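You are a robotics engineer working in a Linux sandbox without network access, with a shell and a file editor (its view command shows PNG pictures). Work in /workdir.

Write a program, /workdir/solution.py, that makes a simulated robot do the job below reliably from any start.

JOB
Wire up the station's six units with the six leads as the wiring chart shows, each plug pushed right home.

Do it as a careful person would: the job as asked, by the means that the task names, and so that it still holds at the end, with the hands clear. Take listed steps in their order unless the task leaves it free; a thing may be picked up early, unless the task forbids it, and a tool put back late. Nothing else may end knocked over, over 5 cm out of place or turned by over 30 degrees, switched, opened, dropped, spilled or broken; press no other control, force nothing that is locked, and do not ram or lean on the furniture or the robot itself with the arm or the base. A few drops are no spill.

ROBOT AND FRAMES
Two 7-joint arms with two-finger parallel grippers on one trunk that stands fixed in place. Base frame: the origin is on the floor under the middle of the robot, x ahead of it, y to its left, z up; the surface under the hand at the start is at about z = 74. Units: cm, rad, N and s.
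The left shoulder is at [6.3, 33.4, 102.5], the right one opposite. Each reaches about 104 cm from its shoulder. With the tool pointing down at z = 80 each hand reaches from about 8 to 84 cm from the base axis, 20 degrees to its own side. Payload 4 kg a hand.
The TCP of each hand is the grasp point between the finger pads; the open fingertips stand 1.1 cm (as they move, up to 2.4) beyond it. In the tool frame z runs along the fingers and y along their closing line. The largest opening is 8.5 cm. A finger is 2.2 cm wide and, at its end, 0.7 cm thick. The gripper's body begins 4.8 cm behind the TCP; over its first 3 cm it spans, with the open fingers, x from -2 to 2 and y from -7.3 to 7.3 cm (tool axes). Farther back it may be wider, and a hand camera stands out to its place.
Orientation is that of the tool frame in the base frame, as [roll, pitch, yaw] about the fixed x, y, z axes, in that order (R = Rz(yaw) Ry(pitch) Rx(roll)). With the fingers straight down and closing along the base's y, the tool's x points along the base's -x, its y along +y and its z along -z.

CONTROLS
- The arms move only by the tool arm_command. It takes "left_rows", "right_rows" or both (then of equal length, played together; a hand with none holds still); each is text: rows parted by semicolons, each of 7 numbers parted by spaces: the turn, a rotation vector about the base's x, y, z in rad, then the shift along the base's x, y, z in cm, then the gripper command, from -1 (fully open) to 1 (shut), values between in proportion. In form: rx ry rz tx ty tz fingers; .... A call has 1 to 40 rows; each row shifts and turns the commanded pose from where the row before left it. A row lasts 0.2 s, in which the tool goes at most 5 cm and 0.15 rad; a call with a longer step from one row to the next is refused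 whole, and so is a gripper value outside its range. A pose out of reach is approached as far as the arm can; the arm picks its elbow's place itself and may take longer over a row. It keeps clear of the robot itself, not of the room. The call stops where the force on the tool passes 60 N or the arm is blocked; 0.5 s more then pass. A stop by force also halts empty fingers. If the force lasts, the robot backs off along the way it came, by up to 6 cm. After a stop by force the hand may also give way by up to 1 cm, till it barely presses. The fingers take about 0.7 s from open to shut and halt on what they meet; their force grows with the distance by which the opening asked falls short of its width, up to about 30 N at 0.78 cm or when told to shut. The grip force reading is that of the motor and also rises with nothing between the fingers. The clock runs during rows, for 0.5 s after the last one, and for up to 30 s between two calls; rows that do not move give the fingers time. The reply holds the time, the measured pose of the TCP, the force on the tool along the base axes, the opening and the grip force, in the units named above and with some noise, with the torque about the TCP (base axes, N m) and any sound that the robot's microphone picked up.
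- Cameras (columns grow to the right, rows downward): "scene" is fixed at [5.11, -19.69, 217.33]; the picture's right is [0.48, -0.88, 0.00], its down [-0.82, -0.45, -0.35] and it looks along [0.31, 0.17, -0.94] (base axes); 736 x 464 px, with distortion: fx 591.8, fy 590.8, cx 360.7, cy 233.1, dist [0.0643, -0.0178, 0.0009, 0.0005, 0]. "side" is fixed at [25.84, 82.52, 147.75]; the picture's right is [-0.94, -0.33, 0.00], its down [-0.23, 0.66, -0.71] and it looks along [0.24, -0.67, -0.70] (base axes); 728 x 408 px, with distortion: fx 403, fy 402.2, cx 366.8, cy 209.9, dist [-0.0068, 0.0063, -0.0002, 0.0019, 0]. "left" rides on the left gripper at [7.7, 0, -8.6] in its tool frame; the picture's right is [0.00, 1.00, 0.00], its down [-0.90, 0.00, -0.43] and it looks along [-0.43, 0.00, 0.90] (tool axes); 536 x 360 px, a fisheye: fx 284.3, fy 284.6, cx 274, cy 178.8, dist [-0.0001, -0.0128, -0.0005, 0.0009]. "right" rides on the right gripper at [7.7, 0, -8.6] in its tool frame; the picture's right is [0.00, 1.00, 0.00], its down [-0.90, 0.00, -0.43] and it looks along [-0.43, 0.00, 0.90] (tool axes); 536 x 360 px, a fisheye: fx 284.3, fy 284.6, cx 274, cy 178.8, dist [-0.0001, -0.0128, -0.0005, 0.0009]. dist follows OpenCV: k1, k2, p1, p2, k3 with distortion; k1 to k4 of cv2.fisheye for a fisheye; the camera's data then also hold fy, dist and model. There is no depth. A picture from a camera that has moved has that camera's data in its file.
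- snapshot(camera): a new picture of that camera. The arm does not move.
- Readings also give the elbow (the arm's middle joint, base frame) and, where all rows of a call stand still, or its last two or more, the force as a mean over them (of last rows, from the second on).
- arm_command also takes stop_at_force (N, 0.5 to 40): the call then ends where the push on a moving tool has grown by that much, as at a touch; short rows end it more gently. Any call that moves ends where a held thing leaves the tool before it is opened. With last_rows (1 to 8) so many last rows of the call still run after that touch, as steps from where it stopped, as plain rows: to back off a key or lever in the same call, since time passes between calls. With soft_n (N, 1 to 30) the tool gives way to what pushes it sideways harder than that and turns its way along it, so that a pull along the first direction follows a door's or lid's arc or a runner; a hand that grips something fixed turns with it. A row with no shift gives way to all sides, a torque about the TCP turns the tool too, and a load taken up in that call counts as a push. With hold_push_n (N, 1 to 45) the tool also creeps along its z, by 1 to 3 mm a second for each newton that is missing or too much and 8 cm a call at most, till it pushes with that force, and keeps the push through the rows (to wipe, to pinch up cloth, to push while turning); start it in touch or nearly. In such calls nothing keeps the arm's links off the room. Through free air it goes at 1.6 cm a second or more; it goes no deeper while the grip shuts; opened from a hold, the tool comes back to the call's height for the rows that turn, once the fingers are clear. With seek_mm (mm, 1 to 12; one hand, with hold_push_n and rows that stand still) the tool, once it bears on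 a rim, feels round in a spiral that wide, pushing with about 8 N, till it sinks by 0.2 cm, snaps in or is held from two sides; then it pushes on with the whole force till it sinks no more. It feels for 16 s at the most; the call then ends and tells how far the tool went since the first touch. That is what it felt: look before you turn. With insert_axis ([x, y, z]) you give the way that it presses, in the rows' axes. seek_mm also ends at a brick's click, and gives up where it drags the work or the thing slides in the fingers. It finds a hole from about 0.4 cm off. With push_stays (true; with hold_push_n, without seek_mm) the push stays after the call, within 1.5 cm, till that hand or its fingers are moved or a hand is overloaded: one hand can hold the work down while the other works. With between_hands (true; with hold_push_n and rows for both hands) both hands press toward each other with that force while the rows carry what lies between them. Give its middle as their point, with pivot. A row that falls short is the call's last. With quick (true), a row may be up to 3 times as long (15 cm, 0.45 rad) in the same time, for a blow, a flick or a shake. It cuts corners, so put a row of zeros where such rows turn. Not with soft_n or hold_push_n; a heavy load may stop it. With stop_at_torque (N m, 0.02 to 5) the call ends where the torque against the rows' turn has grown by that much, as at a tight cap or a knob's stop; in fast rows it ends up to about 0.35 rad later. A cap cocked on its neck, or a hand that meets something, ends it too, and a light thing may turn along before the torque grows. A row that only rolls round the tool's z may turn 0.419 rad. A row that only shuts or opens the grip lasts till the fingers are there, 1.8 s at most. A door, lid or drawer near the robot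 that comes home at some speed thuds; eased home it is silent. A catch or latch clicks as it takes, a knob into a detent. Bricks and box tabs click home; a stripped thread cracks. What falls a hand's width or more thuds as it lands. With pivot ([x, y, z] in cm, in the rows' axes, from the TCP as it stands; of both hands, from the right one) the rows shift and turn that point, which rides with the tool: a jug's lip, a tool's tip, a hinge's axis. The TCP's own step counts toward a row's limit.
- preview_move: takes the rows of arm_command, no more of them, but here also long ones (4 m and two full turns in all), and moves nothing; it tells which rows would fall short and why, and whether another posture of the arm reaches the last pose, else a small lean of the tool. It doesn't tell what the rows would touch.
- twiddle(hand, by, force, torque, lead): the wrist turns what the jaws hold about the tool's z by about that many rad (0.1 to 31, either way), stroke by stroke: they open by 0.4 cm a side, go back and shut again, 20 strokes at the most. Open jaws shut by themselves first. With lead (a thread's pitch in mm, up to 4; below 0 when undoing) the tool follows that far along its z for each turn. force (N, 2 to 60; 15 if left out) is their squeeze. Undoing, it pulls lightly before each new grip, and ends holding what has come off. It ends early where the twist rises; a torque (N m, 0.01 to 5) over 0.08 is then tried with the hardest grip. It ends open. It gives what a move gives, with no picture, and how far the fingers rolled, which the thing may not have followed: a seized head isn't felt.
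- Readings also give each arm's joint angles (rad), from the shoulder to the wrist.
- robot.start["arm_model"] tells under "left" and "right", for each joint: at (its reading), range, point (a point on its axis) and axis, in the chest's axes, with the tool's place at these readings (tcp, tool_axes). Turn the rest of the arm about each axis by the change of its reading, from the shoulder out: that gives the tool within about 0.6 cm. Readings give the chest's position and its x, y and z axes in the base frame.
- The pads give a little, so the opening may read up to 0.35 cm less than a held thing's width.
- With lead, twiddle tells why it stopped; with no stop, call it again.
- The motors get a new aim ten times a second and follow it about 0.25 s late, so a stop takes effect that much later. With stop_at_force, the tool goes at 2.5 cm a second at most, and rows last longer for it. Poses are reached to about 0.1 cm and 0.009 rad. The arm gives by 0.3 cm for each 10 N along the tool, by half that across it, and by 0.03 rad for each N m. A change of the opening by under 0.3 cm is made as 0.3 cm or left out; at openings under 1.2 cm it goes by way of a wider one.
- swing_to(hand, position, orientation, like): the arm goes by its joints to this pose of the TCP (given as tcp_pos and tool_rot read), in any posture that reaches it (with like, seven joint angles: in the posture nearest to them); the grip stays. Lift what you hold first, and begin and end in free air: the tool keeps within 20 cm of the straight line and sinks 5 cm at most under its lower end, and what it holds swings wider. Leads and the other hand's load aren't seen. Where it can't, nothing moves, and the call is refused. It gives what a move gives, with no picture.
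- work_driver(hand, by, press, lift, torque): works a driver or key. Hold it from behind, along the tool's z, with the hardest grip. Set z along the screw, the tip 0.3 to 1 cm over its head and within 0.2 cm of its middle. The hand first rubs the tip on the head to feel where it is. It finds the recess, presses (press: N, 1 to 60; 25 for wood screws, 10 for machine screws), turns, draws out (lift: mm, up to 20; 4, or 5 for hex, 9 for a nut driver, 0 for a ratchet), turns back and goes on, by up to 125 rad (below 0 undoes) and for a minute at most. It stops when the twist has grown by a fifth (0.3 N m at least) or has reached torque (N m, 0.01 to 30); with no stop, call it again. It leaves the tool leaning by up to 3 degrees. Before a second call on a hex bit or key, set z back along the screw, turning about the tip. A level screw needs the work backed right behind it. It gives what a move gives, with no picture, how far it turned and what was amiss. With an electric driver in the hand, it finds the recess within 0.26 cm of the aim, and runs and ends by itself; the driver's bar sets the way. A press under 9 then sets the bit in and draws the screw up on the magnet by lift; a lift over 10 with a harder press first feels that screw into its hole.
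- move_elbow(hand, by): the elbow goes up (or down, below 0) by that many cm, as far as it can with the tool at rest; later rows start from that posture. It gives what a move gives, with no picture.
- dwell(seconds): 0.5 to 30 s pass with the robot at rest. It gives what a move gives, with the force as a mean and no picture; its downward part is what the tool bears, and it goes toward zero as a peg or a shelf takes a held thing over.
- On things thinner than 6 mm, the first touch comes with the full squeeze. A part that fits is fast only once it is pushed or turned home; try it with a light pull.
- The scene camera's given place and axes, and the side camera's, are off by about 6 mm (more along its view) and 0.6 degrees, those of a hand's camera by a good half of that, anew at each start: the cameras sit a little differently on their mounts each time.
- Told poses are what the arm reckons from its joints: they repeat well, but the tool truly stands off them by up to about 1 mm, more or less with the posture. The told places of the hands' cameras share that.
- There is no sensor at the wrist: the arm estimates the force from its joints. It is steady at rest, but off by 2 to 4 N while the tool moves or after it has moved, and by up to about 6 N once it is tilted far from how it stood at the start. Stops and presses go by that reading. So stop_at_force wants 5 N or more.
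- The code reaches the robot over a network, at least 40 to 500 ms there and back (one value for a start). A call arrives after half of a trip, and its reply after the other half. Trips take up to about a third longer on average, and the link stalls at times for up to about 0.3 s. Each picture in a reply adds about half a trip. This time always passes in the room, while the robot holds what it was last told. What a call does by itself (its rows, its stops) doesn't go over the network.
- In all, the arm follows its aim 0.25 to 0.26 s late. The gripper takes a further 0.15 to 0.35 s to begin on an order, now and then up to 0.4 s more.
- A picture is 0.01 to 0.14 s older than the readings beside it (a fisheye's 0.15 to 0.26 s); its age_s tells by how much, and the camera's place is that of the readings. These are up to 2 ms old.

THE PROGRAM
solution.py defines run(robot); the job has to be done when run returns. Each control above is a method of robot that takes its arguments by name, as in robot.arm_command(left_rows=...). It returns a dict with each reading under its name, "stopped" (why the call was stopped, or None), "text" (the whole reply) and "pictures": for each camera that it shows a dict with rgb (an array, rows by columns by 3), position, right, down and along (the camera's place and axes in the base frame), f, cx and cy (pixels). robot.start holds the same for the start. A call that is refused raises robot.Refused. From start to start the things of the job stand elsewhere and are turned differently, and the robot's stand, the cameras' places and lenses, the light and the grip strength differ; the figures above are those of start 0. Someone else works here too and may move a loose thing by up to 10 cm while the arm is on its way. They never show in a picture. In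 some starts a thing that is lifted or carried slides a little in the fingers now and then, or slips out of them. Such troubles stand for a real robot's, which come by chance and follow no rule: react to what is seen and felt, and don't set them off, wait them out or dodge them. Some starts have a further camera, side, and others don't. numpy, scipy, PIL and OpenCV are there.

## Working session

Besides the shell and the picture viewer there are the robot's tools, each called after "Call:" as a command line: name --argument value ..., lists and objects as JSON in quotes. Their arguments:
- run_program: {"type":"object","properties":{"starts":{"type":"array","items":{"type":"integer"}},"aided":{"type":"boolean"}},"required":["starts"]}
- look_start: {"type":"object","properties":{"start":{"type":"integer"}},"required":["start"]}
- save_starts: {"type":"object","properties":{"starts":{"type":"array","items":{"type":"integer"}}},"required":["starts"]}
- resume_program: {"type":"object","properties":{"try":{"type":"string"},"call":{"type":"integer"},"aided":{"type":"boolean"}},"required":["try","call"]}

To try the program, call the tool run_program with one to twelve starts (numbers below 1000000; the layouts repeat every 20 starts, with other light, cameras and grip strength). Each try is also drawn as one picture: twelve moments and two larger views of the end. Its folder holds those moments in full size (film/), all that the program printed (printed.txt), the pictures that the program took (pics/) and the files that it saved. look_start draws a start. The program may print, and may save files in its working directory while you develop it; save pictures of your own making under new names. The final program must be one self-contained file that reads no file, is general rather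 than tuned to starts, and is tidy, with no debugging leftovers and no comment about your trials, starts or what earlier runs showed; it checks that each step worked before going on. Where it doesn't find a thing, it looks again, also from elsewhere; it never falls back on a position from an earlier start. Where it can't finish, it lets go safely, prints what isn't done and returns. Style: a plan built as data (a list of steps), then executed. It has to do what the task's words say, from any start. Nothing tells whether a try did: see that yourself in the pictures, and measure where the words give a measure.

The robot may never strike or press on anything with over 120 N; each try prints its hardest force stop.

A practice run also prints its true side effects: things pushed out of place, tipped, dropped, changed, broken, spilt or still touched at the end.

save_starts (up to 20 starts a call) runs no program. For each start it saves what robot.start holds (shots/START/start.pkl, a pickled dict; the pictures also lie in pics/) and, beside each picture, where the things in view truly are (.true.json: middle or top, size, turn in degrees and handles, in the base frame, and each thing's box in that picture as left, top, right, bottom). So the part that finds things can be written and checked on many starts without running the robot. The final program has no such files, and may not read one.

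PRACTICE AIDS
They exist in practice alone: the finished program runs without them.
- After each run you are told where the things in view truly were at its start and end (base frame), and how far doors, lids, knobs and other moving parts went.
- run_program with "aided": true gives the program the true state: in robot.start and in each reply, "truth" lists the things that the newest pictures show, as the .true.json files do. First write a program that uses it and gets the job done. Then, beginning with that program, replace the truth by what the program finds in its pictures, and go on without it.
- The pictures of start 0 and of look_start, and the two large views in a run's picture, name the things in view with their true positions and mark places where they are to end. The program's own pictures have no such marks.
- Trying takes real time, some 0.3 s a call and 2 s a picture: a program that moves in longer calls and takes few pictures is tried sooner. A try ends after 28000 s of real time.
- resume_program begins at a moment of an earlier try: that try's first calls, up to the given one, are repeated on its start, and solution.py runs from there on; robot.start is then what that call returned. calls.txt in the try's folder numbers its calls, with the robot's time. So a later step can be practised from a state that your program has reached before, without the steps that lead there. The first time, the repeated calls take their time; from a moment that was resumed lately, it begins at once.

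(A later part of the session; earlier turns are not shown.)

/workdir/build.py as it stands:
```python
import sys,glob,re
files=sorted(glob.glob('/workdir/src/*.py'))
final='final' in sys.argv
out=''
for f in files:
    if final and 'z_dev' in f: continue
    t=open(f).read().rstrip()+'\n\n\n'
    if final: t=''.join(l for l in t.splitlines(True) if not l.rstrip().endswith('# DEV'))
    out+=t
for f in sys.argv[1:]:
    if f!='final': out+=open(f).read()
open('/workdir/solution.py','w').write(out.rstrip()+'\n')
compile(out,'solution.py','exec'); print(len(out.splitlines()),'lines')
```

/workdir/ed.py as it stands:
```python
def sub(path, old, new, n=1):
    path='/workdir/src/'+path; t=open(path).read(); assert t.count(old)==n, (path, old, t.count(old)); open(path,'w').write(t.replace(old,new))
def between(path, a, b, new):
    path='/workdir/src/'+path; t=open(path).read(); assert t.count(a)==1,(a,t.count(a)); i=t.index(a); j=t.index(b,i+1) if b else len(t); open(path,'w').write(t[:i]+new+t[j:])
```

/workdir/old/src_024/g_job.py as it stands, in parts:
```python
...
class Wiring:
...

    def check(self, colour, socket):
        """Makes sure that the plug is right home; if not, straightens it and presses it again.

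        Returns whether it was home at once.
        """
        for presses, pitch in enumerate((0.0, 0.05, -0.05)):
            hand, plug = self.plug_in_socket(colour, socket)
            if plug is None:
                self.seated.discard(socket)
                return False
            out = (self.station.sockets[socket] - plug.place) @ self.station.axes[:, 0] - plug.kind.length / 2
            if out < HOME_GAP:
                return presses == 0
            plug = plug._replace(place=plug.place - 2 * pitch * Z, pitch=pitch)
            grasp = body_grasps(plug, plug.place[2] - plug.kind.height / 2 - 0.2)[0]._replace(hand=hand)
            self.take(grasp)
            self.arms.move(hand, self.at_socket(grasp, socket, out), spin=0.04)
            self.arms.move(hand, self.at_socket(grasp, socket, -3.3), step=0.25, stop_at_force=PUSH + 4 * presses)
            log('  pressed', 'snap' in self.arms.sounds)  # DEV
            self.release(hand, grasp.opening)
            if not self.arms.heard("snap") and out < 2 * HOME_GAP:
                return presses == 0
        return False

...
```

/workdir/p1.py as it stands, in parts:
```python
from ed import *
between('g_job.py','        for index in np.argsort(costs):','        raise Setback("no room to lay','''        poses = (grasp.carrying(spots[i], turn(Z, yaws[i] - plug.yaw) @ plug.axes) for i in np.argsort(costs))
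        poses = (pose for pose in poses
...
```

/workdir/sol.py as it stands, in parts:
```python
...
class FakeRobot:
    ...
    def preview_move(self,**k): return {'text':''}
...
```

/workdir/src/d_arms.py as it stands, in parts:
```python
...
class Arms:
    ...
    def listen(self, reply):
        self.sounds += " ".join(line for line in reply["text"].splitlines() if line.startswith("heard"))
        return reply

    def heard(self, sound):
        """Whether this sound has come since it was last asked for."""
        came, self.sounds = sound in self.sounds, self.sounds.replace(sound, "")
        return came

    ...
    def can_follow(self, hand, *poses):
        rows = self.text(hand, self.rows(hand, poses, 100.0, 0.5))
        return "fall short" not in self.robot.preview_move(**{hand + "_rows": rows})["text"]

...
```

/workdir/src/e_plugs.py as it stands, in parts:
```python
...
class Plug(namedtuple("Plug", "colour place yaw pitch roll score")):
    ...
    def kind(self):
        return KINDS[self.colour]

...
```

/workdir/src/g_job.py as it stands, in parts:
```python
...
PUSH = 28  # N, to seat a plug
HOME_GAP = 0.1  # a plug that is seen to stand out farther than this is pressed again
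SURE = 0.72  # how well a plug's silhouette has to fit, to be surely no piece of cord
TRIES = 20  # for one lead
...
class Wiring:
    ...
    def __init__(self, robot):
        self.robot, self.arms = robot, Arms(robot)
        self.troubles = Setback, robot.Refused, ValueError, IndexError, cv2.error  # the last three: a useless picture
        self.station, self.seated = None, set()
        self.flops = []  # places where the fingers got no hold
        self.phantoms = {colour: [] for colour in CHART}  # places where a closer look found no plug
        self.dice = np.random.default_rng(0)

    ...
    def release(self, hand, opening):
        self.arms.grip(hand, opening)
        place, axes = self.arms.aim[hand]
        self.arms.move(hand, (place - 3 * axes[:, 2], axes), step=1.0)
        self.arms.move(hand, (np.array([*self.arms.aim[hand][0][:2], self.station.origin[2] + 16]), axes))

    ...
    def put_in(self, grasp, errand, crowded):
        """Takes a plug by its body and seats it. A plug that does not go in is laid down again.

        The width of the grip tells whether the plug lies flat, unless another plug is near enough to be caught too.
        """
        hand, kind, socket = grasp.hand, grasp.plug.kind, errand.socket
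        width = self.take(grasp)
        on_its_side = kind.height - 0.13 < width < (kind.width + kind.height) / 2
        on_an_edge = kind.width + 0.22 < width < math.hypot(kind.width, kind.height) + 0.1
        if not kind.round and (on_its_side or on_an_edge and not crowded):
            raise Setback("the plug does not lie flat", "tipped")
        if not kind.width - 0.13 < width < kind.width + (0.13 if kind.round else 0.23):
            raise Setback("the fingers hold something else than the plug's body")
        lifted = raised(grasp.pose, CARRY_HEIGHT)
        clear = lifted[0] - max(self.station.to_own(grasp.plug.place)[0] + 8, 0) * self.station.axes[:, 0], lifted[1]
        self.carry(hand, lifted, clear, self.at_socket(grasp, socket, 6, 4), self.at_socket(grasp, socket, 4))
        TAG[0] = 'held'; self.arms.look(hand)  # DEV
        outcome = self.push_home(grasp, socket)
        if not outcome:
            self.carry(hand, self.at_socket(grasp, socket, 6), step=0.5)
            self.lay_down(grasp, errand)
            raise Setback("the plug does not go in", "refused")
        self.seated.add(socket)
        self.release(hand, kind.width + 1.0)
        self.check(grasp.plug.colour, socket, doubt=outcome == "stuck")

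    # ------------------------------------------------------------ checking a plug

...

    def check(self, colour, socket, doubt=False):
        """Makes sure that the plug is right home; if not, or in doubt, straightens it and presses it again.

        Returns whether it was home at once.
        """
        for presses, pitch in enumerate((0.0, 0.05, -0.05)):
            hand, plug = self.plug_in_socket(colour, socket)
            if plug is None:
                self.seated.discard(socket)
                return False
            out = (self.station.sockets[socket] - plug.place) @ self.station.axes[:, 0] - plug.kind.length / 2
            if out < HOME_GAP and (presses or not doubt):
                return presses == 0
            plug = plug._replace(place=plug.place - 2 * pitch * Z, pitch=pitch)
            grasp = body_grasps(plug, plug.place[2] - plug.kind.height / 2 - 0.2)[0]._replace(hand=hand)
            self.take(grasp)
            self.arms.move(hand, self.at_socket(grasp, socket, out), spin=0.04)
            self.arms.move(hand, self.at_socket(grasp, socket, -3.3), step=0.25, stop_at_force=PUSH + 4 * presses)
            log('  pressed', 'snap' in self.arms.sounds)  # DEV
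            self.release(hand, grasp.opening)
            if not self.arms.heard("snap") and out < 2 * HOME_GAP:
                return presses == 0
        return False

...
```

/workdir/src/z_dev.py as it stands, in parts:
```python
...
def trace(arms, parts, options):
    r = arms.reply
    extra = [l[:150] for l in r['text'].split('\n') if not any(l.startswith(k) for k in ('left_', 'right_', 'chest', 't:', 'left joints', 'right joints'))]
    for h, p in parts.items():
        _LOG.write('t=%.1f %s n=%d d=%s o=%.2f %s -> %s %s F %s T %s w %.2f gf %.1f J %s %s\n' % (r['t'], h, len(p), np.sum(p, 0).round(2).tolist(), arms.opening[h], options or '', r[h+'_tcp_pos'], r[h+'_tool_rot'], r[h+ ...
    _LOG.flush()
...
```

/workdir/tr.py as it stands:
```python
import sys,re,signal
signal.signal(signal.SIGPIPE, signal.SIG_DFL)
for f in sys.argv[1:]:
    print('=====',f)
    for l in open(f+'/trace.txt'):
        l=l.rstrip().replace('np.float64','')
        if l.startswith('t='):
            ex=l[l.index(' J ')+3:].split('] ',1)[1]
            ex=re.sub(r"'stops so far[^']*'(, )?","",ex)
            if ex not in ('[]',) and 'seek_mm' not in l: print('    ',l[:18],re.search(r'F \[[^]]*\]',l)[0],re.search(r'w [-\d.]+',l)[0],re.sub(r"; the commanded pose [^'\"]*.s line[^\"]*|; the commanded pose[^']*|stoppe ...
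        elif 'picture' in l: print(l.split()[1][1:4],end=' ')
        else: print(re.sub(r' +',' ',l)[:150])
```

```bash
cd /workdir && cat > t35.py <<'E'
import glob,re
for f in sorted(glob.glob('runs/0[123]*/trace.txt')):
    L=[l.rstrip() for l in open(f) if re.match(r'\s+(seated|seek|push|holds|pressed|body|SETBACK)',l)]
    for i,l in enumerate(L):
        if l.strip().startswith('pressed'):
            s=' | '.join(re.sub(r'\s+',' ',re.sub(r' err.*','',x.strip())) for x in L[max(i-4,0):i+2] if not x.strip().startswith('body'))
            print(f[5:-10],s[-230:].replace("'",''))
E
python3 t35.py | cut -c1-250
```

```text
010_start28 seek False [-0.25 -0.07 -0.11] | push False [ 0.6 -0.02 -0.67] | holds | seated (DRIVER, DC) 0.94 [-0.11 0. 0. ] | pressed True | seated (DRIVER, DC) 0.94 [0.17 0.02 0. ]
019_start22 seek False [ 0.4 -0.07 0.22] | push False [ 0.43 -0.08 0.22] | holds | seated (SWITCH, 3) 0.95 [-0.36 0.02 0. ] | pressed True | seated (SWITCH, 3) 0.95 [0.14 0.02 0. ]
022_start15 seek False [-0.59 -0.08 0.12] | push False [-0.42 -0.09 0.22] | holds | seated (SWITCH, 1) 0.95 [-0.57 -0.12 0. ] | pressed False | seated (SWITCH, 1) 0.94 [-0.4 -0.14 0. ]
022_start15 holds | seated (SWITCH, 1) 0.95 [-0.57 -0.12 0. ] | pressed False | seated (SWITCH, 1) 0.94 [-0.4 -0.14 0. ] | pressed True | seated (SWITCH, 1) 0.94 [ 0.15 -0.03 0. ]
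024_start40 seek False [ 0.01 -0.14 0.24] | push False [ 0.13 -0.17 0.24] | holds | seated (SWITCH, 3) 0.95 [-0.61 0.15 0. ] | pressed True | seated (SWITCH, 3) 0.95 [0.12 0.03 0. ]
024_start47 seek False [-0.54 -0.12 0.01] | push False [-0.4 -0.15 -0.1 ] | holds | seated (INTERFACE, NET) 0.94 [-0.41 0.03 0. ] | pressed True | seated (INTERFACE, NET) 0.94 [ 0.1 -0.01 0. ]
025_start57 seek False [-0.31 -0.09 0. ] | push False [-0.29 -0.11 -0.04] | holds | seated (INTERFACE, NET) 0.94 [-0.43 0.18 0. ] | pressed True | seated (INTERFACE, NET) 0.94 [ 0.1 -0.02 0. ]
025_start57 seek False [ 0.05 -0.05 0.16] | push False [ 0.07 -0.06 0.14] | holds | seated (SWITCH, 3) 0.93 [-0.41 0.02 0. ] | pressed True | seated (SWITCH, 3) 0.93 [ 0.09 -0.01 0. ]
025_start67  [0.22 0. 0. ] | seated (CAMERA, NET) 0.95 [ 0.16 -0.02 0. ] | seated (SWITCH, 1) 0.95 [ 0.15 -0.05 0. ] | seated (INTERFACE, NET) 0.93 [-0.11 -0.08 0. ] | pressed False | seated (SUPPLY, 12 V) 0.94 [0.24 0.03 0. ]
026_start79 seek False [ 0.81 -0.19 0.62] | push False [ 0.82 -0.21 0.62] | holds | seated (CAMERA, NET) 0.95 [-0.5 0.01 0. ] | pressed True | seated (CAMERA, NET) 0.95 [0.07 0.05 0. ]
027_start102 seek False [-0.18 0.08 0.02] | push False [-0.07 0.04 -0.03] | holds | seated (SWITCH, 3) 0.94 [-0.54 -0.07 0. ] | pressed True | seated (SWITCH, 3) 0.94 [ 0.05 -0.09 0. ]
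027_start122 seek False [-0.54 0.09 0.12] | push False [-0.51 0.09 0.12] | holds | seated (CAMERA, NET) 0.96 [-0.49 -0.05 0. ] | pressed True | seated (CAMERA, NET) 0.95 [ 0.06 -0.01 0. ]
027_start122 seek False [-0.19 0.09 0.11] | push False [-0.15 0.09 0.11] | holds | seated (SWITCH, 3) 0.95 [-0.42 -0. 0. ] | pressed True | seated (SWITCH, 3) 0.95 [0.05 0. 0. ]
027_start65 seek False [-0.2 -0.22 0.63] | push False [ 1.14 -0.07 0.24] | holds | seated (SUPPLY, 24 V) 0.95 [-0. 0.02 0. ] | pressed True | seated (SUPPLY, 24 V) 0.95 [ 0.24 -0.02 0. ]
027_start97 seek False [-0.37 -0.02 -0.16] | push False [ 0.31 0.01 -0.74] | holds | seated (SUPPLY, 24 V) 0.94 [-0.29 -0.01 0. ] | pressed False | seated (SUPPLY, 24 V) 0.95 [-0.21 0.04 0. ]
027_start97 holds | seated (SUPPLY, 24 V) 0.94 [-0.29 -0.01 0. ] | pressed False | seated (SUPPLY, 24 V) 0.95 [-0.21 0.04 0. ] | pressed True | seated (SUPPLY, 24 V) 0.94 [0.18 0.05 0. ]
028_start105 seek False [-0.7 0.02 -0.11] | push False [-0.65 -0.02 -0.09] | holds | seated (SWITCH, 1) 0.95 [-0.47 0.03 0. ] | pressed True | seated (SWITCH, 1) 0.94 [0.11 0.03 0. ]
028_start99 seek False [-0.08 0.01 0.74] | push False [0.05 0.01 0.71] | holds | seated (CAMERA, NET) 0.95 [-0.49 -0. 0. ] | pressed False | seated (CAMERA, NET) 0.95 [-0.35 -0.01 0. ]
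028_start99 holds | seated (CAMERA, NET) 0.95 [-0.49 -0. 0. ] | pressed False | seated (CAMERA, NET) 0.95 [-0.35 -0.01 0. ] | pressed True | seated (CAMERA, NET) 0.95 [0.19 0. 0. ]
028_start99 seek False [-0.48 0. -0.25] | push False [-0.43 0. -0.22] | holds | seated (SWITCH, 3) 0.94 [-0.66 -0.04 0. ] | pressed False | seated (SWITCH, 3) 0.94 [-0.4 -0.04 0. ]
028_start99 holds | seated (SWITCH, 3) 0.94 [-0.66 -0.04 0. ] | pressed False | seated (SWITCH, 3) 0.94 [-0.4 -0.04 0. ] | pressed True | seated (SWITCH, 3) 0.94 [ 0.19 -0.04 0. ]
032_start142 seek False [-0.26 -0.14 0.62] | push False [ 1.05 -0.09 0.5 ] | holds | seated (SUPPLY, 24 V) 0.95 [-0.38 0.18 0. ] | pressed False | seated (SUPPLY, 24 V) 0.95 [-0.23 0.11 0. ]
032_start142 holds | seated (SUPPLY, 24 V) 0.95 [-0.38 0.18 0. ] | pressed False | seated (SUPPLY, 24 V) 0.95 [-0.23 0.11 0. ] | pressed True | seated (SUPPLY, 24 V) 0.95 [0.19 0.06 0. ]
032_start147 seek False [-0.36 -0.14 0.84] | push False [-0.24 -0.13 0.78] | holds | seated (SWITCH, 1) 0.95 [-0.64 0.09 0. ] | pressed False | seated (SWITCH, 1) 0.94 [-0.23 0.06 0. ]
032_start147 holds | seated (SWITCH, 1) 0.95 [-0.64 0.09 0. ] | pressed False | seated (SWITCH, 1) 0.94 [-0.23 0.06 0. ] | pressed True | seated (SWITCH, 1) 0.95 [0.12 0.09 0. ]
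032_start147 seek False [ 0.94 -0.18 0.05] | push False [ 0.98 -0.19 0.06] | holds | seated (SWITCH, 3) 0.94 [-0.13 0.05 0. ] | pressed True | seated (SWITCH, 3) 0.94 [0.1 0.08 0. ]
032_start155 seek False [-0.32 -0.13 -0.17] | push False [ 0.98 -0.05 -0.77] | holds | seated (SUPPLY, 12 V) 0.95 [-0.13 -0.05 0. ] | pressed True | seated (SUPPLY, 12 V) 0.94 [ 0.12 -0.02 0. ]
```

```bash
cd /workdir && cat > /tmp/e.py <<'E'
from ed import *
sub('g_job.py','''HOME_GAP = 0.1  # a plug that is seen to stand out farther than this is pressed again
''','''HOME_GAP = 0.1  # a plug that has just snapped in may be seen to stand out this far
PLAY = 0.08  # after that, it is pressed again if it comes out by more than this
''')
sub('g_job.py','''        self.flops = []  # places''','''        self.limits = {}  # for each seated plug, how far it may be seen to stand out
        self.flops = []  # places''')
sub('g_job.py','''        self.seated.add(socket)
        self.release(hand, kind.width + 1.0)
        self.check(grasp.plug.colour, socket, doubt=outcome == "stuck")
''','''        self.seated.add(socket)
        self.limits[socket] = HOME_GAP if outcome == "snapped" else -math.inf
        self.release(hand, kind.width + 1.0)
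        self.check(grasp.plug.colour, socket)
''')
sub('g_job.py','''    def check(self, colour, socket, doubt=False):
        """Makes sure that the plug is right home; if not, or in doubt, straightens it and presses it again.
''','''    def check(self, colour, socket):
        """Makes sure that the plug has snapped in and is still right home; if not, straightens and presses it.
''')
sub('g_job.py','''            if out < HOME_GAP and (presses or not doubt):
                return presses == 0
''','''            if out < self.limits[socket]:
                self.limits[socket] = min(self.limits[socket], out + PLAY)
                return presses == 0
''')
sub('g_job.py','''            if not self.arms.heard("snap") and out < 2 * HOME_GAP:
                return presses == 0
''','''            self.limits[socket] = HOME_GAP if self.arms.heard("snap") else self.limits[socket] + PLAY / 2
''')
sub('d_arms.py','''not in self.robot.preview_move(**{hand + "_rows": rows})["text"]''','''not in self.listen(self.robot.preview_move(**{hand + "_rows": rows}))["text"]''')
E
PYTHONPATH=. python3 /tmp/e.py && grep -n "def check(" -A26 src/g_job.py && python3 build.py
```

```text
500:    def check(self, colour, socket):
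501-        """Makes sure that the plug has snapped in and is still right home; if not, straightens and presses it.
502-
503-        Returns whether it was home at once.
504-        """
505-        for presses, pitch in enumerate((0.0, 0.05, -0.05)):
506-            hand, plug = self.plug_in_socket(colour, socket)
507-            if plug is None:
508-                self.seated.discard(socket)
509-                return False
510-            out = (self.station.sockets[socket] - plug.place) @ self.station.axes[:, 0] - plug.kind.length / 2
511-            if out < self.limits[socket]:
512-                self.limits[socket] = min(self.limits[socket], out + PLAY)
513-                return presses == 0
514-            plug = plug._replace(place=plug.place - 2 * pitch * Z, pitch=pitch)
515-            grasp = body_grasps(plug, plug.place[2] - plug.kind.height / 2 - 0.2)[0]._replace(hand=hand)
516-            self.take(grasp)
517-            self.arms.move(hand, self.at_socket(grasp, socket, out), spin=0.04)
518-            self.arms.move(hand, self.at_socket(grasp, socket, -3.3), step=0.25, stop_at_force=PUSH + 4 * presses)
519-            log('  pressed', 'snap' in self.arms.sounds)  # DEV
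520-            self.release(hand, grasp.opening)
521-            self.limits[socket] = HOME_GAP if self.arms.heard("snap") else self.limits[socket] + PLAY / 2
522-        return False
523-
524-    def take_stock(self):
525-        """After the sound of a plug coming out, finds which one it was."""
526-        if self.arms.heard("pop"):
1598 lines
```

Call:
run_program --starts '[238,258,227,247,222,242,235,231,239,220]'

```text
start 238: the program ran to its end; ended at 742 s after 467 calls; force stops 0; side effects: none; picture: runs/036_start238/film.png
truly, at the start (base frame, cm): yellow lead middle [57.0, 15.0, 74.3]; yellow plug middle [58.9, 31.2, 74.7], turned -7.0 degrees; yellow plug middle [55.1, -1.1, 74.7], turned 173.0 degrees; white lead middle [60.7, 32.9, 74.3]; white plug middle [59.6, 49.1, 74.7], turned 5.0 degrees; white plug middle [62.2, 16.7, 74.7], turned -175.0 degrees; red lead middle [40.9, 12.8, 74.2]; red plug middle [41.8, 28.7, 74.6], turned -2.0 degrees; red plug middle [40.5, -3.3, 74.6], turned 178.0 degrees; green lead middle [59.2, -10.5, 74.2]; green plug middle [62.5, 5.0, 74.5], turned -12.0 degrees; green plug middle [55.8, -26.1, 74.5], turned 168.0 degrees; orange lead middle [58.1, -28.2, 74.2]; orange plug middle [62.7, -12.9, 74.6], turned -16.0 degrees; orange plug middle [53.6, -43.6, 74.6], turned 163.0 degrees; black lead middle [45.2, -27.0, 74.2]
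truly, at the end (base frame, cm): yellow lead middle [56.9, 32.8, 76.5]; yellow plug middle [65.5, 36.5, 78.0], turned -90.0 degrees; yellow plug middle [65.5, 26.5, 78.0], turned -90.0 degrees; white lead middle [57.4, 14.5, 76.5]; white plug middle [65.5, 18.5, 78.0], turned -90.0 degrees; white plug middle [65.5, 9.3, 78.0], turned -90.0 degrees; red lead middle [57.0, -1.4, 76.7]; red plug middle [65.3, 5.0, 78.0], turned -90.0 degrees; red plug middle [65.3, -8.7, 78.0], turned -90.0 degrees; green lead middle [58.8, -10.8, 77.0]; green plug middle [65.2, 0.7, 78.0], turned -90.0 degrees; green plug middle [65.2, -22.5, 78.0], turned -90.0 degrees; orange lead middle [57.1, -21.2, 76.7]; orange plug middle [65.3, -13.3, 78.0], turned -90.0 degrees; orange plug middle [65.3, -26.5, 78.0], turned -90.0 degrees; black lead middle [56.7, -36.9, 76.5]
w> w> y+ y+ w+ w+ o> g+ g+ o+ o+ b+ b+ r+ r+ All twelve plugs are in.
t 741.5

start 258: the program ran to its end; ended at 912 s after 470 calls; force stops 0; side effects: none; picture: runs/036_start258/film.png
truly, at the start (base frame, cm): yellow lead middle [57.0, 15.0, 74.3]; yellow plug middle [58.9, 31.2, 74.7], turned -7.0 degrees; yellow plug middle [55.1, -1.1, 74.7], turned 173.0 degrees; white lead middle [60.7, 32.9, 74.3]; white plug middle [59.6, 49.1, 74.7], turned 5.0 degrees; white plug middle [62.2, 16.7, 74.7], turned -175.0 degrees; red lead middle [40.9, 12.8, 74.2]; red plug middle [41.8, 28.7, 74.6], turned -2.0 degrees; red plug middle [40.5, -3.3, 74.6], turned 178.0 degrees; green lead middle [59.2, -10.5, 74.2]; green plug middle [62.5, 5.0, 74.5], turned -12.0 degrees; green plug middle [55.8, -26.1, 74.5], turned 168.0 degrees; orange lead middle [58.1, -28.2, 74.2]; orange plug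 middle [62.7, -12.9, 74.6], turned -16.0 degrees; orange plug middle [53.6, -43.6, 74.6], turned 163.0 degrees; black lead middle [45.2, -27.0, 74.2]
truly, at the end (base frame, cm): yellow lead middle [56.9, 32.8, 76.5]; yellow plug middle [65.5, 36.5, 78.0], turned -90.0 degrees; yellow plug middle [65.5, 26.5, 78.0], turned -90.0 degrees; white lead middle [57.5, 14.5, 76.5]; white plug middle [65.5, 18.5, 78.1], turned -90.0 degrees; white plug middle [65.5, 9.3, 78.0], turned -90.0 degrees; red lead middle [57.0, -1.4, 76.6]; red plug middle [65.3, 5.1, 78.0], turned -91.0 degrees; red plug middle [65.3, -8.7, 78.0], turned -90.0 degrees; green lead middle [58.8, -10.9, 76.9]; green plug middle [65.2, 0.7, 78.0], turned -90.0 degrees; green plug middle [65.3, -22.5, 78.0], turned -90.0 degrees; orange lead middle [57.1, -21.2, 76.7]; orange plug middle [65.3, -13.3, 78.0], turned -90.0 degrees; orange plug middle [65.3, -26.5, 78.0], turned -90.0 degrees; black lead middle [56.7, -37.0, 76.6]
w> w> y+ y+ w+ w+ o> g+ g+ o+ o+ b+ b+ r+ r+ All twelve plugs are in.
t 912.0

start 227: the program ran to its end; ended at 1170 s after 722 calls; force stops 0; side effects: none; picture: runs/036_start227/film.png
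truly, at the start (base frame, cm): yellow lead middle [50.5, 32.3, 74.4]; yellow plug middle [57.5, 46.7, 74.7], turned -20.0 degrees; yellow plug middle [46.6, 16.1, 74.7], turned 160.0 degrees; white lead middle [33.5, 21.6, 74.3]; white plug middle [36.5, 36.8, 74.7], turned 10.0 degrees; white plug middle [24.9, 8.5, 74.7], turned 146.0 degrees; red lead middle [33.9, 11.0, 74.4]; red plug middle [28.8, 26.0, 74.6], turned 17.0 degrees; red plug middle [39.5, -4.1, 74.6], turned -163.0 degrees; green lead middle [43.3, -18.9, 74.2]; green plug middle [47.2, -3.5, 74.5], turned -14.0 degrees; green plug middle [39.2, -34.4, 74.5], turned 165.0 degrees; orange lead middle [43.8, -31.2, 74.2]; orange plug middle [47.7, -15.7, 74.6], turned -14.0 degrees; orange plug middle [39.9, -46.7, 74.6], turned 166.0 degrees; black lead middle [27.9, -17.7, 74.2]
truly, at the end (base frame, cm): yellow lead middle [42.1, 33.5, 76.1]; yellow plug middle [50.5, 36.5, 78.0], turned -90.0 degrees; yellow plug middle [50.5, 26.5, 78.0], turned -90.0 degrees; white lead middle [42.2, 12.6, 76.4]; white plug middle [50.5, 18.5, 78.0], turned -89.0 degrees; white plug middle [50.5, 9.3, 78.0], turned -89.0 degrees; red lead middle [41.5, -2.1, 77.0]; red plug middle [50.3, 5.0, 78.0], turned 90.0 degrees; red plug middle [50.3, -8.7, 78.0], turned 90.0 degrees; green lead middle [43.7, -10.8, 77.0]; green plug middle [50.2, 0.7, 78.0], turned -90.0 degrees; green plug middle [50.3, -22.5, 78.0], turned -90.0 degrees; orange lead middle [42.1, -21.2, 76.7]; orange plug middle [50.3, -13.3, 78.0], turned -90.0 degrees; orange plug middle [50.3, -26.5, 78.0], turned -89.0 degrees; black lead middle [41.7, -36.9, 76.6]
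y+ y~ y+ w~ w+ w+ r> o> g+ g+ o+ o+ b+ b+ r< r~ r+ r+ amiss ['yellow'] amiss ['red', 'orange'] amiss ['red'] All twelve plugs are in.
t 1170.2

start 247: the program ran to its end; ended at 1402 s after 687 calls; force stops 0; side effects: none; picture: runs/036_start247/film.png
truly, at the start (base frame, cm): yellow lead middle [50.5, 32.3, 74.4]; yellow plug middle [57.6, 46.7, 74.7], turned -20.0 degrees; yellow plug middle [46.6, 16.1, 74.7], turned 160.0 degrees; white lead middle [33.5, 21.6, 74.3]; white plug middle [36.5, 36.8, 74.7], turned 10.0 degrees; white plug middle [24.9, 8.5, 74.7], turned 146.0 degrees; red lead middle [33.9, 10.9, 74.4]; red plug middle [28.8, 26.0, 74.6], turned 17.0 degrees; red plug middle [39.5, -4.2, 74.6], turned -163.0 degrees; green lead middle [43.3, -18.9, 74.2]; green plug middle [47.2, -3.5, 74.5], turned -15.0 degrees; green plug middle [39.2, -34.4, 74.5], turned 165.0 degrees; orange lead middle [43.8, -31.2, 74.2]; orange plug middle [47.7, -15.7, 74.6], turned -14.0 degrees; orange plug middle [39.9, -46.7, 74.6], turned 166.0 degrees; black lead middle [27.9, -17.7, 74.2]
truly, at the end (base frame, cm): yellow lead middle [42.1, 33.4, 76.4]; yellow plug middle [50.5, 36.5, 78.0], turned -90.0 degrees; yellow plug middle [50.5, 26.5, 78.0], turned -90.0 degrees; white lead middle [42.2, 11.7, 77.3]; white plug middle [50.5, 18.5, 78.0], turned -89.0 degrees; white plug middle [50.5, 9.3, 78.0], turned -89.0 degrees; red lead middle [41.8, -1.6, 76.3]; red plug middle [50.3, 5.0, 78.0], turned -90.0 degrees; red plug middle [50.3, -8.7, 78.0], turned -90.0 degrees; green lead middle [43.7, -10.9, 77.0]; green plug middle [50.2, 0.7, 78.0], turned -89.0 degrees; green plug middle [50.2, -22.5, 78.0], turned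 -91.0 degrees; orange lead middle [42.2, -21.3, 76.7]; orange plug middle [50.3, -13.3, 78.0], turned -90.0 degrees; orange plug middle [50.3, -26.5, 78.0], turned -90.0 degrees; black lead middle [41.7, -37.0, 76.6]
y+ y~ y+ w~ w+ !(he plug does not go in) Setback with the white lead: the plug does not go in.
!(he plug does not go in) Setback with the white lead: the plug does not go in.
w@0 !(he plug does not go in) Setback with the white lead: the plug does not go in.
w+ o> g+ g+ o+ o+ b+ b+ r< r+ r+ All twelve plugs are in.
t 1402.0

start 222: the program ran to its end; ended at 870 s after 565 calls; force stops 0; side effects: none; picture: runs/036_start222/film.png
truly, at the start (base frame, cm): yellow lead middle [45.4, 15.8, 74.4]; yellow plug middle [45.2, 31.5, 74.8], turned -5.0 degrees; yellow plug middle [46.4, 0.0, 74.7], turned -177.0 degrees; white lead middle [42.0, 23.8, 74.4]; white plug middle [41.1, 39.9, 74.7], turned 5.0 degrees; white plug middle [43.6, 7.7, 74.7], turned -173.0 degrees; red lead middle [33.7, 18.5, 74.2]; red plug middle [35.0, 34.3, 74.6], turned -4.0 degrees; red plug middle [32.8, 2.4, 74.6], turned 176.0 degrees; green lead middle [47.9, -19.1, 74.2]; green plug middle [51.7, -3.6, 74.5], turned -14.0 degrees; green plug middle [44.0, -34.6, 74.5], turned 166.0 degrees; orange lead middle [37.1, -17.8, 74.2]; orange plug middle [39.6, -2.0, 74.6], turned -9.0 degrees; orange plug middle [34.6, -33.6, 74.6], turned 171.0 degrees; black lead middle [39.5, -30.0, 74.3]
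truly, at the end (base frame, cm): yellow lead middle [47.0, 31.2, 76.1]; yellow plug middle [55.5, 36.5, 78.0], turned -90.0 degrees; yellow plug middle [55.5, 26.5, 78.0], turned -89.0 degrees; white lead middle [47.0, 14.5, 76.7]; white plug middle [55.5, 18.5, 78.0], turned -90.0 degrees; white plug middle [55.5, 9.3, 78.0], turned -90.0 degrees; red lead middle [47.0, -1.4, 76.6]; red plug middle [55.3, 5.0, 78.0], turned -90.0 degrees; red plug middle [55.3, -8.7, 78.0], turned -90.0 degrees; green lead middle [48.8, -10.8, 76.9]; green plug middle [55.2, 0.7, 78.0], turned -90.0 degrees; green plug middle [55.2, -22.5, 78.0], turned -91.0 degrees; orange lead middle [48.2, -22.6, 76.3]; orange plug middle [55.3, -13.3, 78.0], turned -90.0 degrees; orange plug middle [55.3, -26.5, 78.0], turned -90.0 degrees; black lead middle [46.9, -34.7, 76.8]
y+ y+ w< w+ w+ g+ g+ o+ o+ b+ b+ r+ r+ amiss ['orange'] amiss ['yellow'] amiss ['red'] All twelve plugs are in.
t 869.8

start 242: the program ran to its end; ended at 802 s after 478 calls; force stops 0; side effects: none; picture: runs/036_start242/film.png
truly, at the start (base frame, cm): yellow lead middle [45.4, 15.8, 74.4]; yellow plug middle [45.2, 31.5, 74.8], turned -5.0 degrees; yellow plug middle [46.4, 0.0, 74.7], turned -177.0 degrees; white lead middle [42.0, 23.8, 74.4]; white plug middle [41.1, 39.8, 74.7], turned 5.0 degrees; white plug middle [43.6, 7.7, 74.7], turned -173.0 degrees; red lead middle [33.7, 18.4, 74.2]; red plug middle [35.0, 34.2, 74.6], turned -4.0 degrees; red plug middle [32.8, 2.4, 74.6], turned 176.0 degrees; green lead middle [47.9, -19.1, 74.2]; green plug middle [51.7, -3.7, 74.5], turned -14.0 degrees; green plug middle [44.0, -34.6, 74.5], turned 166.0 degrees; orange lead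 middle [37.1, -17.8, 74.2]; orange plug middle [39.6, -2.0, 74.6], turned -9.0 degrees; orange plug middle [34.6, -33.6, 74.6], turned 171.0 degrees; black lead middle [39.4, -30.0, 74.3]
truly, at the end (base frame, cm): yellow lead middle [46.9, 31.0, 76.2]; yellow plug middle [55.5, 36.5, 78.0], turned -90.0 degrees; yellow plug middle [55.5, 26.5, 78.0], turned -89.0 degrees; white lead middle [47.0, 14.5, 76.8]; white plug middle [55.5, 18.5, 78.0], turned -90.0 degrees; white plug middle [55.5, 9.3, 78.0], turned -90.0 degrees; red lead middle [47.0, -1.4, 76.8]; red plug middle [55.3, 5.0, 78.0], turned -90.0 degrees; red plug middle [55.3, -8.7, 78.0], turned -90.0 degrees; green lead middle [48.8, -10.9, 76.9]; green plug middle [55.2, 0.7, 78.0], turned -90.0 degrees; green plug middle [55.2, -22.5, 78.0], turned -90.0 degrees; orange lead middle [48.2, -22.7, 76.3]; orange plug middle [55.3, -13.3, 78.0], turned -90.0 degrees; orange plug middle [55.3, -26.5, 78.0], turned -90.0 degrees; black lead middle [46.9, -34.7, 76.8]
y+ y+ w< w+ w+ g+ g+ o+ o+ b+ b+ r+ r+ amiss ['orange'] All twelve plugs are in.
t 802.2

start 235: the program ran to its end; ended at 845 s after 487 calls; force stops 0; side effects: none; picture: runs/036_start235/film.png
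truly, at the start (base frame, cm): yellow lead middle [64.6, 16.0, 74.3]; yellow plug middle [66.0, 32.3, 74.7], turned -4.0 degrees; yellow plug middle [63.2, -0.1, 74.7], turned 175.0 degrees; white lead middle [52.6, 18.7, 74.3]; white plug middle [52.9, 34.9, 74.7], turned -1.0 degrees; white plug middle [52.6, 2.4, 74.7], turned 179.0 degrees; red lead middle [44.1, 26.8, 74.2]; red plug middle [45.1, 42.7, 74.6], turned -3.0 degrees; red plug middle [43.4, 10.8, 74.6], turned 177.0 degrees; green lead middle [53.9, -21.0, 74.2]; green plug middle [53.7, -5.1, 74.5], turned 0.0 degrees; green plug middle [53.9, -37.0, 74.5], turned -180.0 degrees; orange lead middle [49.2, -27.2, 74.2]; orange plug middle [49.1, -11.2, 74.6], turned 0.0 degrees; orange plug middle [49.3, -43.2, 74.6], turned -180.0 degrees; black lead middle [43.1, -20.1, 74.2]
truly, at the end (base frame, cm): yellow lead middle [57.1, 33.1, 76.6]; yellow plug middle [65.5, 36.5, 78.0], turned -90.0 degrees; yellow plug middle [65.5, 26.5, 78.0], turned -90.0 degrees; white lead middle [57.0, 15.0, 76.6]; white plug middle [65.5, 18.5, 78.0], turned -90.0 degrees; white plug middle [65.5, 9.3, 78.0], turned -90.0 degrees; red lead middle [57.0, -1.5, 76.6]; red plug middle [65.3, 5.0, 78.0], turned -90.0 degrees; red plug middle [65.3, -8.7, 78.0], turned -90.0 degrees; green lead middle [58.8, -10.8, 77.0]; green plug middle [65.2, 0.7, 78.0], turned -89.0 degrees; green plug middle [65.2, -22.5, 78.0], turned -90.0 degrees; orange lead middle [57.1, -21.2, 76.8]; orange plug middle [65.3, -13.3, 78.0], turned -90.0 degrees; orange plug middle [65.3, -26.5, 78.0], turned -90.0 degrees; black lead middle [56.7, -37.0, 76.6]
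w> y~ y+ !(plug does not lie flat) Setback with the yellow lead: the plug does not lie flat.
y@0 y+ w+ w+ g+ g+ o+ o+ b+ b+ r+ r+ All twelve plugs are in.
t 845.1

start 231: the program ran to its end; ended at 2239 s after 1300 calls; force stops 0; side effects: none; picture: runs/036_start231/film.png
truly, at the start (base frame, cm): yellow lead middle [63.2, 9.2, 74.3]; yellow plug middle [63.5, 25.5, 74.7], turned -1.0 degrees; yellow plug middle [62.9, -7.0, 74.7], turned 179.0 degrees; white lead middle [61.3, -2.4, 74.3]; white plug middle [66.7, 12.9, 74.7], turned -18.0 degrees; white plug middle [56.7, -18.0, 74.7], turned 162.0 degrees; red lead middle [47.3, 10.2, 74.2]; red plug middle [49.3, 25.9, 74.6], turned -7.0 degrees; red plug middle [45.5, -5.8, 74.6], turned 173.0 degrees; green lead middle [64.8, -31.0, 74.2]; green plug middle [65.0, -15.1, 74.5], turned -1.0 degrees; green plug middle [64.4, -47.0, 74.5], turned 179.0 degrees; orange lead middle [52.3, -40.9, 74.2]; orange plug middle [57.4, -25.8, 74.6], turned -19.0 degrees; orange plug middle [47.3, -56.1, 74.6], turned 162.0 degrees; black lead middle [53.3, -34.9, 74.4]
truly, at the end (base frame, cm): yellow lead middle [61.9, 17.6, 76.4]; yellow plug middle [70.5, 21.5, 77.9], turned -90.0 degrees; yellow plug middle [70.5, 11.5, 78.0], turned -90.0 degrees; white lead middle [62.3, -0.3, 77.8]; white plug middle [70.6, 3.5, 78.0], turned -90.0 degrees; white plug middle [70.5, -5.7, 78.0], turned -90.0 degrees; red lead middle [62.0, -16.6, 76.8]; red plug middle [70.3, -10.0, 78.0], turned -90.0 degrees; red plug middle [70.2, -23.7, 78.1], turned -89.0 degrees; green lead middle [63.8, -25.9, 77.0]; green plug middle [70.2, -14.3, 78.0], turned -90.0 degrees; green plug middle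 [70.2, -37.5, 78.0], turned -90.0 degrees; orange lead middle [62.5, -36.9, 76.6]; orange plug middle [70.3, -28.3, 78.0], turned -90.0 degrees; orange plug middle [70.3, -41.5, 78.0], turned -90.0 degrees; black lead middle [62.8, -47.5, 76.6]
w> y+ y+ !(he plug does not go in) Setback with the white lead: the plug does not go in.
!(he plug does not go in) Setback with the white lead: the plug does not go in.
w@0 w+ !(plug does not lie flat) Setback with the white lead: the plug does not lie flat.
w@0 !(plug does not lie flat) Setback with the white lead: the plug does not lie flat.
w@1 !(he plug does not go in) Setback with the white lead: the plug does not go in.
!(plug does not lie flat) Setback with the white lead: the plug does not lie flat.
w@-1 !(plug does not lie flat) Setback with the white lead: the plug does not lie flat.
w@0 !(plug does not lie flat) Setback with the white lead: the plug does not lie flat.
w@1 !(he plug does not go in) Setback with the white lead: the plug does not go in.
!(plug does not lie flat) Setback with the white lead: the plug does not lie flat.
w@-1 !(plug does not lie flat) Setback with the white lead: the plug does not lie flat.
w@0 Could not connect the white lead: the plug does not lie flat.
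g~ g+ g+ o+ o+ b+ b+ r+ r+ amiss ['white'] !(plug does not lie flat) Setback with the white lead: the plug does not lie flat.
w@0 !(plug does not lie flat) Setback with the white lead: the plug does not lie flat.
w@1 !(plug does not lie flat) Setback with the white lead: the plug does not lie flat.
w@-1 w~ w+ amiss ['white', 'red', 'green', 'orange', 'black'] !(ug is not where it was) Setback with the white lead: the plug is not where it was.
w~ A plug was heard to come out.
w+ !(ug is not where it was) Setback with the red lead: the plug is not where it was.
!(ug is not where it was) Setback with the red lead: the plug is not where it was.
!(ug is not where it was) Setback with the red lead: the plug is not where it was.
!(ug is not where it was) Setback with the red lead: the plug is not where it was.
!(ug is not where it was) Setback with the red lead: the plug is not where it was.
!(ad caught on something) Setback with the red lead: the lead caught on something.
TIME UP
Not plugged in: red in SUPPLY 12 V, red in INTERFACE DC, green in INTERFACE TOOL, green in DRIVER DATA, orange in SUPPLY 24 V, orange in DRIVER DC, black in DRIVER STOP, black in STOP LAMP IN
t 2239.0

start 239: the program ran to its end; ended at 803 s after 494 calls; force stops 0; side effects: none; picture: runs/036_start239/film.png
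truly, at the start (base frame, cm): yellow lead middle [67.7, 24.8, 74.3]; yellow plug middle [73.5, 40.0, 74.7], turned -21.0 degrees; yellow plug middle [62.0, 9.7, 74.7], turned 159.0 degrees; white lead middle [53.7, 8.6, 74.3]; white plug middle [53.5, 24.8, 74.7], turned 1.0 degrees; white plug middle [54.1, -7.7, 74.7], turned -179.0 degrees; red lead middle [46.2, 20.2, 74.2]; red plug middle [48.0, 35.9, 74.6], turned -6.0 degrees; red plug middle [44.7, 4.2, 74.6], turned 174.0 degrees; green lead middle [64.9, -21.1, 74.2]; green plug middle [68.4, -5.6, 74.5], turned -13.0 degrees; green plug middle [61.3, -36.7, 74.5], turned 167.0 degrees; orange lead middle [51.8, -29.1, 74.2]; orange plug middle [49.3, -13.3, 74.6], turned 9.0 degrees; orange plug middle [54.3, -44.8, 74.6], turned -170.0 degrees; black lead middle [52.1, -23.0, 74.5]
truly, at the end (base frame, cm): yellow lead middle [61.9, 27.9, 76.7]; yellow plug middle [70.5, 31.5, 78.0], turned -90.0 degrees; yellow plug middle [70.5, 21.5, 78.1], turned -90.0 degrees; white lead middle [62.0, 9.6, 76.8]; white plug middle [70.5, 13.5, 78.0], turned -90.0 degrees; white plug middle [70.5, 4.3, 78.1], turned -90.0 degrees; red lead middle [62.0, -6.4, 76.7]; red plug middle [70.3, 0.0, 78.0], turned -90.0 degrees; red plug middle [70.3, -13.7, 78.0], turned -90.0 degrees; green lead middle [63.8, -15.8, 76.9]; green plug middle [70.2, -4.3, 78.0], turned -90.0 degrees; green plug middle [70.3, -27.5, 78.0], turned -90.0 degrees; orange lead middle [62.1, -26.2, 76.6]; orange plug middle [70.3, -18.3, 78.0], turned -90.0 degrees; orange plug middle [70.3, -31.5, 78.0], turned -89.0 degrees; black lead middle [62.1, -38.8, 77.5]
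y~ y+ y+ w+ w+ g+ g+ o+ o+ b+ b~ b~ b~ b+ r+ r+ All twelve plugs are in.
t 803.4

start 220: the program ran to its end; ended at 968 s after 581 calls; force stops 0; side effects: none; picture: runs/036_start220/film.png
truly, at the start (base frame, cm): yellow lead middle [51.6, 29.4, 74.5]; yellow plug middle [55.4, 45.3, 74.7], turned -8.0 degrees; yellow plug middle [50.6, 13.1, 74.7], turned 172.0 degrees; white lead middle [48.4, 14.3, 74.3]; white plug middle [47.9, 30.5, 74.8], turned 6.0 degrees; white plug middle [51.9, -1.7, 74.7], turned -173.0 degrees; red lead middle [44.7, 35.8, 74.2]; red plug middle [38.6, 50.4, 74.6], turned 23.0 degrees; red plug middle [51.2, 21.0, 74.6], turned -157.0 degrees; green lead middle [46.8, -26.3, 74.2]; green plug middle [44.0, -10.6, 74.5], turned 10.0 degrees; green plug middle [49.4, -42.1, 74.5], turned -170.0 degrees; orange lead middle [40.0, -19.9, 74.2]; orange plug middle [38.4, -4.0, 74.6], turned 6.0 degrees; orange plug middle [41.6, -35.8, 74.6], turned -174.0 degrees; black lead middle [39.3, -17.7, 74.3]
truly, at the end (base frame, cm): yellow lead middle [46.8, 32.3, 76.9]; yellow plug middle [55.5, 36.5, 78.0], turned -90.0 degrees; yellow plug middle [55.6, 26.5, 78.0], turned -90.0 degrees; white lead middle [47.0, 14.5, 76.4]; white plug middle [55.6, 18.5, 78.0], turned -90.0 degrees; white plug middle [55.5, 9.3, 78.0], turned -90.0 degrees; red lead middle [47.2, -1.5, 76.1]; red plug middle [55.3, 5.0, 78.0], turned -90.0 degrees; red plug middle [55.3, -8.7, 78.0], turned -90.0 degrees; green lead middle [48.8, -10.9, 76.8]; green plug middle [55.2, 0.7, 78.0], turned -89.0 degrees; green plug middle [55.2, -22.5, 78.0], turned -91.0 degrees; orange lead middle [47.2, -21.4, 76.7]; orange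 plug middle [55.3, -13.3, 78.0], turned -90.0 degrees; orange plug middle [55.3, -26.5, 78.0], turned -90.0 degrees; black lead middle [46.7, -34.4, 76.7]
w> w> r> y+ y+ w+ w~ w~ w+ g+ g+ o+ o+ b< !(ingers shut on nothing) Setback with the black lead: the fingers shut on nothing.
b~ b+ b+ r+ r+ All twelve plugs are in.
t 967.8
```

```bash
cd /workdir; python3 tr.py runs/036_start231 > /tmp/231.txt; grep -n "" /tmp/231.txt | sed -n '38,150p' | cut -c1-170
```

```text
38:042  width 1.48
39:043  seek False [-0.55 -0.01 -0.93]
40:     t=243.2 left n=14  F [-1.9, 1.9, -0.5] w 1.48 ["row 13: the force "]
41: push False [ 0.7 0. -1.67]
42:044  seek False [0.79 0.28 0.03]
43:     t=268.5 left n=14  F [-3.7, 2.4, -1.1] w 1.48 ["row 12: the force "]
44: push False [0.9 0.19 0.03]
45:045  spot [-17. 29.6 2.8] yaw 1.67 span 32.1 swerve 0.0 refused 0
46:046      t=286.7 left n=16  F [-0.6, 1.7, 2.5] w 1.52 ["row 16: the force "]
47:     t=288.0 left n=2 d F [-0.9, 1.9, 0.3] w 1.52 ["row 2: the force "]
48: SETBACK Setback('the plug does not go in')
49:047 048 ## white [([-16.4, 29.4], 1.51, 0.87), ([-15.8, -2.6], -1.59, 0.83)]
50:049 050  fit 0.69 0.73
51: body left ('SWITCH', '3') cost 0.00 lean 0.0 open 2.9
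52: down [ 0.01 -0. -0.01]
53:051  width 1.52
54:052  seek False [-1. 0.23 -0.17]
55:     t=346.0 left n=14  F [-3.9, 0.0, -0.8] w 1.48 ["row 14: the force "]
56: push False [ 0.86 0.3 -1.05]
57:053  seek False [ 0.82 -0.28 0.7 ]
58:     t=373.0 left n=14  F [-3.0, 2.0, -2.4] w 1.48 ["row 14: the force "]
59: push False [ 1. -0.42 0.65]
60:054  spot [-16. 27.9 2.6] yaw 1.52 span 31.2 swerve 0.0 refused 0
61:055      t=390.6 left n=16  F [0.7, 2.7, 3.1] w 1.52 ["row 16: the force "]
62:     t=391.9 left n=3 d F [1.6, 3.3, 2.6] w 1.52 ["row 3: the force "]
63: SETBACK Setback('the plug does not go in')
64:056 057 ## white [([-15.3, 28.8], 1.36, 0.88), ([-16.2, -2.8], -1.52, 0.83)]
65:058 059  fit 0.68 0.74
66: sleeve 0 3.6
67: down [-0.05 0.06 -0.01]
68:060  width 0.64
69: spot [-17.9 32.1 2.5] yaw 1.62 span 37.7 swerve 0.0 refused 0
70:061 062 063 ## white [([-18.2, 35.1], 1.68, 0.88), ([-16.3, 3.5], -1.59, 0.84)]
71:064 065  fit 0.74 0.76
72: body right ('INTERFACE', 'NET') cost 0.00 lean 0.0 open 2.9
73: down [ 0.03 0.1 -0.07]
74:066  width 1.52
75:067  seek True [0.32 0.1 0. ]
76:068  seated ('INTERFACE', 'NET') 0.93 [0.17 0.11 0. ]
77:069 070 ## white [([-20.4, 33.2], 2.49, 0.84)]
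78:071 072  fit 0.82 0.85
79: body left ('SWITCH', '3') cost 0.00 lean 0.0 open 2.9
80: down [-0.07 0.06 0.01]
81:073  width 1.4
82: SETBACK Setback('the plug does not lie flat')
83:074 075 ## white [([-20.3, 33.2], 2.49, 0.84)]
84:076 077  fit 0.83 0.85
85: sleeve 0 3.6
86: down [-0.01 0.01 0.13]
87:078  width 0.76
88: spot [-17.2 33.5 2.5] yaw 1.88 span 26.5 swerve 0.0 refused 0
89:079 080 081 ## white [([-18.8, 34.9], 2.35, 0.82)]
90:082 083  fit 0.83 0.85
91: body left ('SWITCH', '3') cost 0.00 lean 0.0 open 2.9
92: down [ 0.08 -0.04 0.01]
93:084  width 1.4
94: SETBACK Setback('the plug does not lie flat')
95:085 086 ## white [([-18.7, 34.8], 2.33, 0.83)]
96:087 088  fit 0.84 0.86
97: sleeve 1 3.6
98: down [-0.02 -0.01 0. ]
99:089  width 0.76
100: spot [-18.3 32.9 2.6] yaw 2.01 span 26.3 swerve 0.0 refused 0
101:090      t=599.4 left n=3 d F [-0.2, -0.8, -1.4] w 1.60 ['left hand out of reach, approached as far as the arm can: row 2 (row 2: joint 5, 6 at its end (1 is at the s
102:     t=600.7 left n=18  F [-1.3, -0.4, -0.5] w 8.48 ['left hand out of reach, approached as far as the arm can: row 1 (row 1: joint 5, 6 at its end (1 is at the s
103:     t=600.7 right n=18 F [0.8, -0.3, -0.9] w 8.52 ['left hand out of reach, approached as far as the arm can: row 1 (row 1: joint 5, 6 at its end (1 is at the s
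104:091 092 ## white [([-20.2, 33.7], 1.9, 0.89)]
105:093 094  fit 0.73 0.75
106: body left ('SWITCH', '3') cost 0.00 lean 0.0 open 2.9
107: down [-0.12 -0.01 0.02]
108:095  width 1.52
109:096  seek False [-0.92 -0.28 0.63]
110:     t=663.9 left n=14  F [-3.4, 1.3, -0.4] w 1.48 ["row 14: the force "]
111: push False [ 0.9 -0.64 -0.28]
112:097  seek False [ 0.83 1.34 -0.26]
113:     t=689.7 left n=14  F [-6.1, 2.1, -0.2] w 1.52 ["row 9: the force "]
114: push False [ 0.92 1.3 -0.21]
115:098  spot [-17.8 31. 2.6] yaw 1.87 span 22.4 swerve 0.0 refused 0
116:099      t=708.5 left n=16  F [1.5, 3.0, 2.5] w 1.52 ["row 16: the force "]
117:     t=709.8 left n=3 d F [1.6, 0.8, 2.8] w 1.52 ["row 3: the force "]
118: SETBACK Setback('the plug does not go in')
119:100 101 ## white [([-19.2, 32.0], 2.18, 0.84)]
120:102 103  fit 0.82 0.84
121: body left ('SWITCH', '3') cost 0.00 lean 0.0 open 2.9
122: down [ 0.02 -0.05 0.04]
123:104  width 1.4
124: SETBACK Setback('the plug does not lie flat')
125:105 106 ## white [([-19.3, 32.0], 2.2, 0.84)]
126:107 108  fit 0.83 0.85
127: sleeve -1 3.6
128: down [ 0.02 -0.07 0.08]
129:109  width 0.72
130: spot [-18.8 32.8 2.6] yaw 1.88 span 26.4 swerve 0.0 refused 0
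131:110 111 112 ## white [([-18.0, 35.2], 2.38, 0.83)]
132:113 114  fit 0.81 0.84
133: body left ('SWITCH', '3') cost 0.00 lean 0.0 open 2.9
134: down [ 0.01 -0.03 -0.07]
135:115  width 1.44
136: SETBACK Setback('the plug does not lie flat')
137:116 117 ## white [([-18.0, 35.1], 2.38, 0.8)]
138:118 119  fit 0.77 0.86
139: sleeve 0 3.6
140: down [ 0.09 -0.07 0.27]
141:120  width 0.64
142: spot [-16.3 33.3 2.5] yaw 1.85 span 26.1 swerve 0.0 refused 0
143:121 122 123 ## white [([-18.4, 35.1], 2.32, 0.79)]
144:124 125  fit 0.80 0.84
145: body left ('SWITCH', '3') cost 0.00 lean 0.0 open 2.9
146: down [ 0.06 0.05 -0.01]
147:126  width 1.44
148: SETBACK Setback('the plug does not lie flat')
149:127 128 ## white [([-18.3, 35.1], 2.32, 0.79)]
150:129 130  fit 0.79 0.87
```

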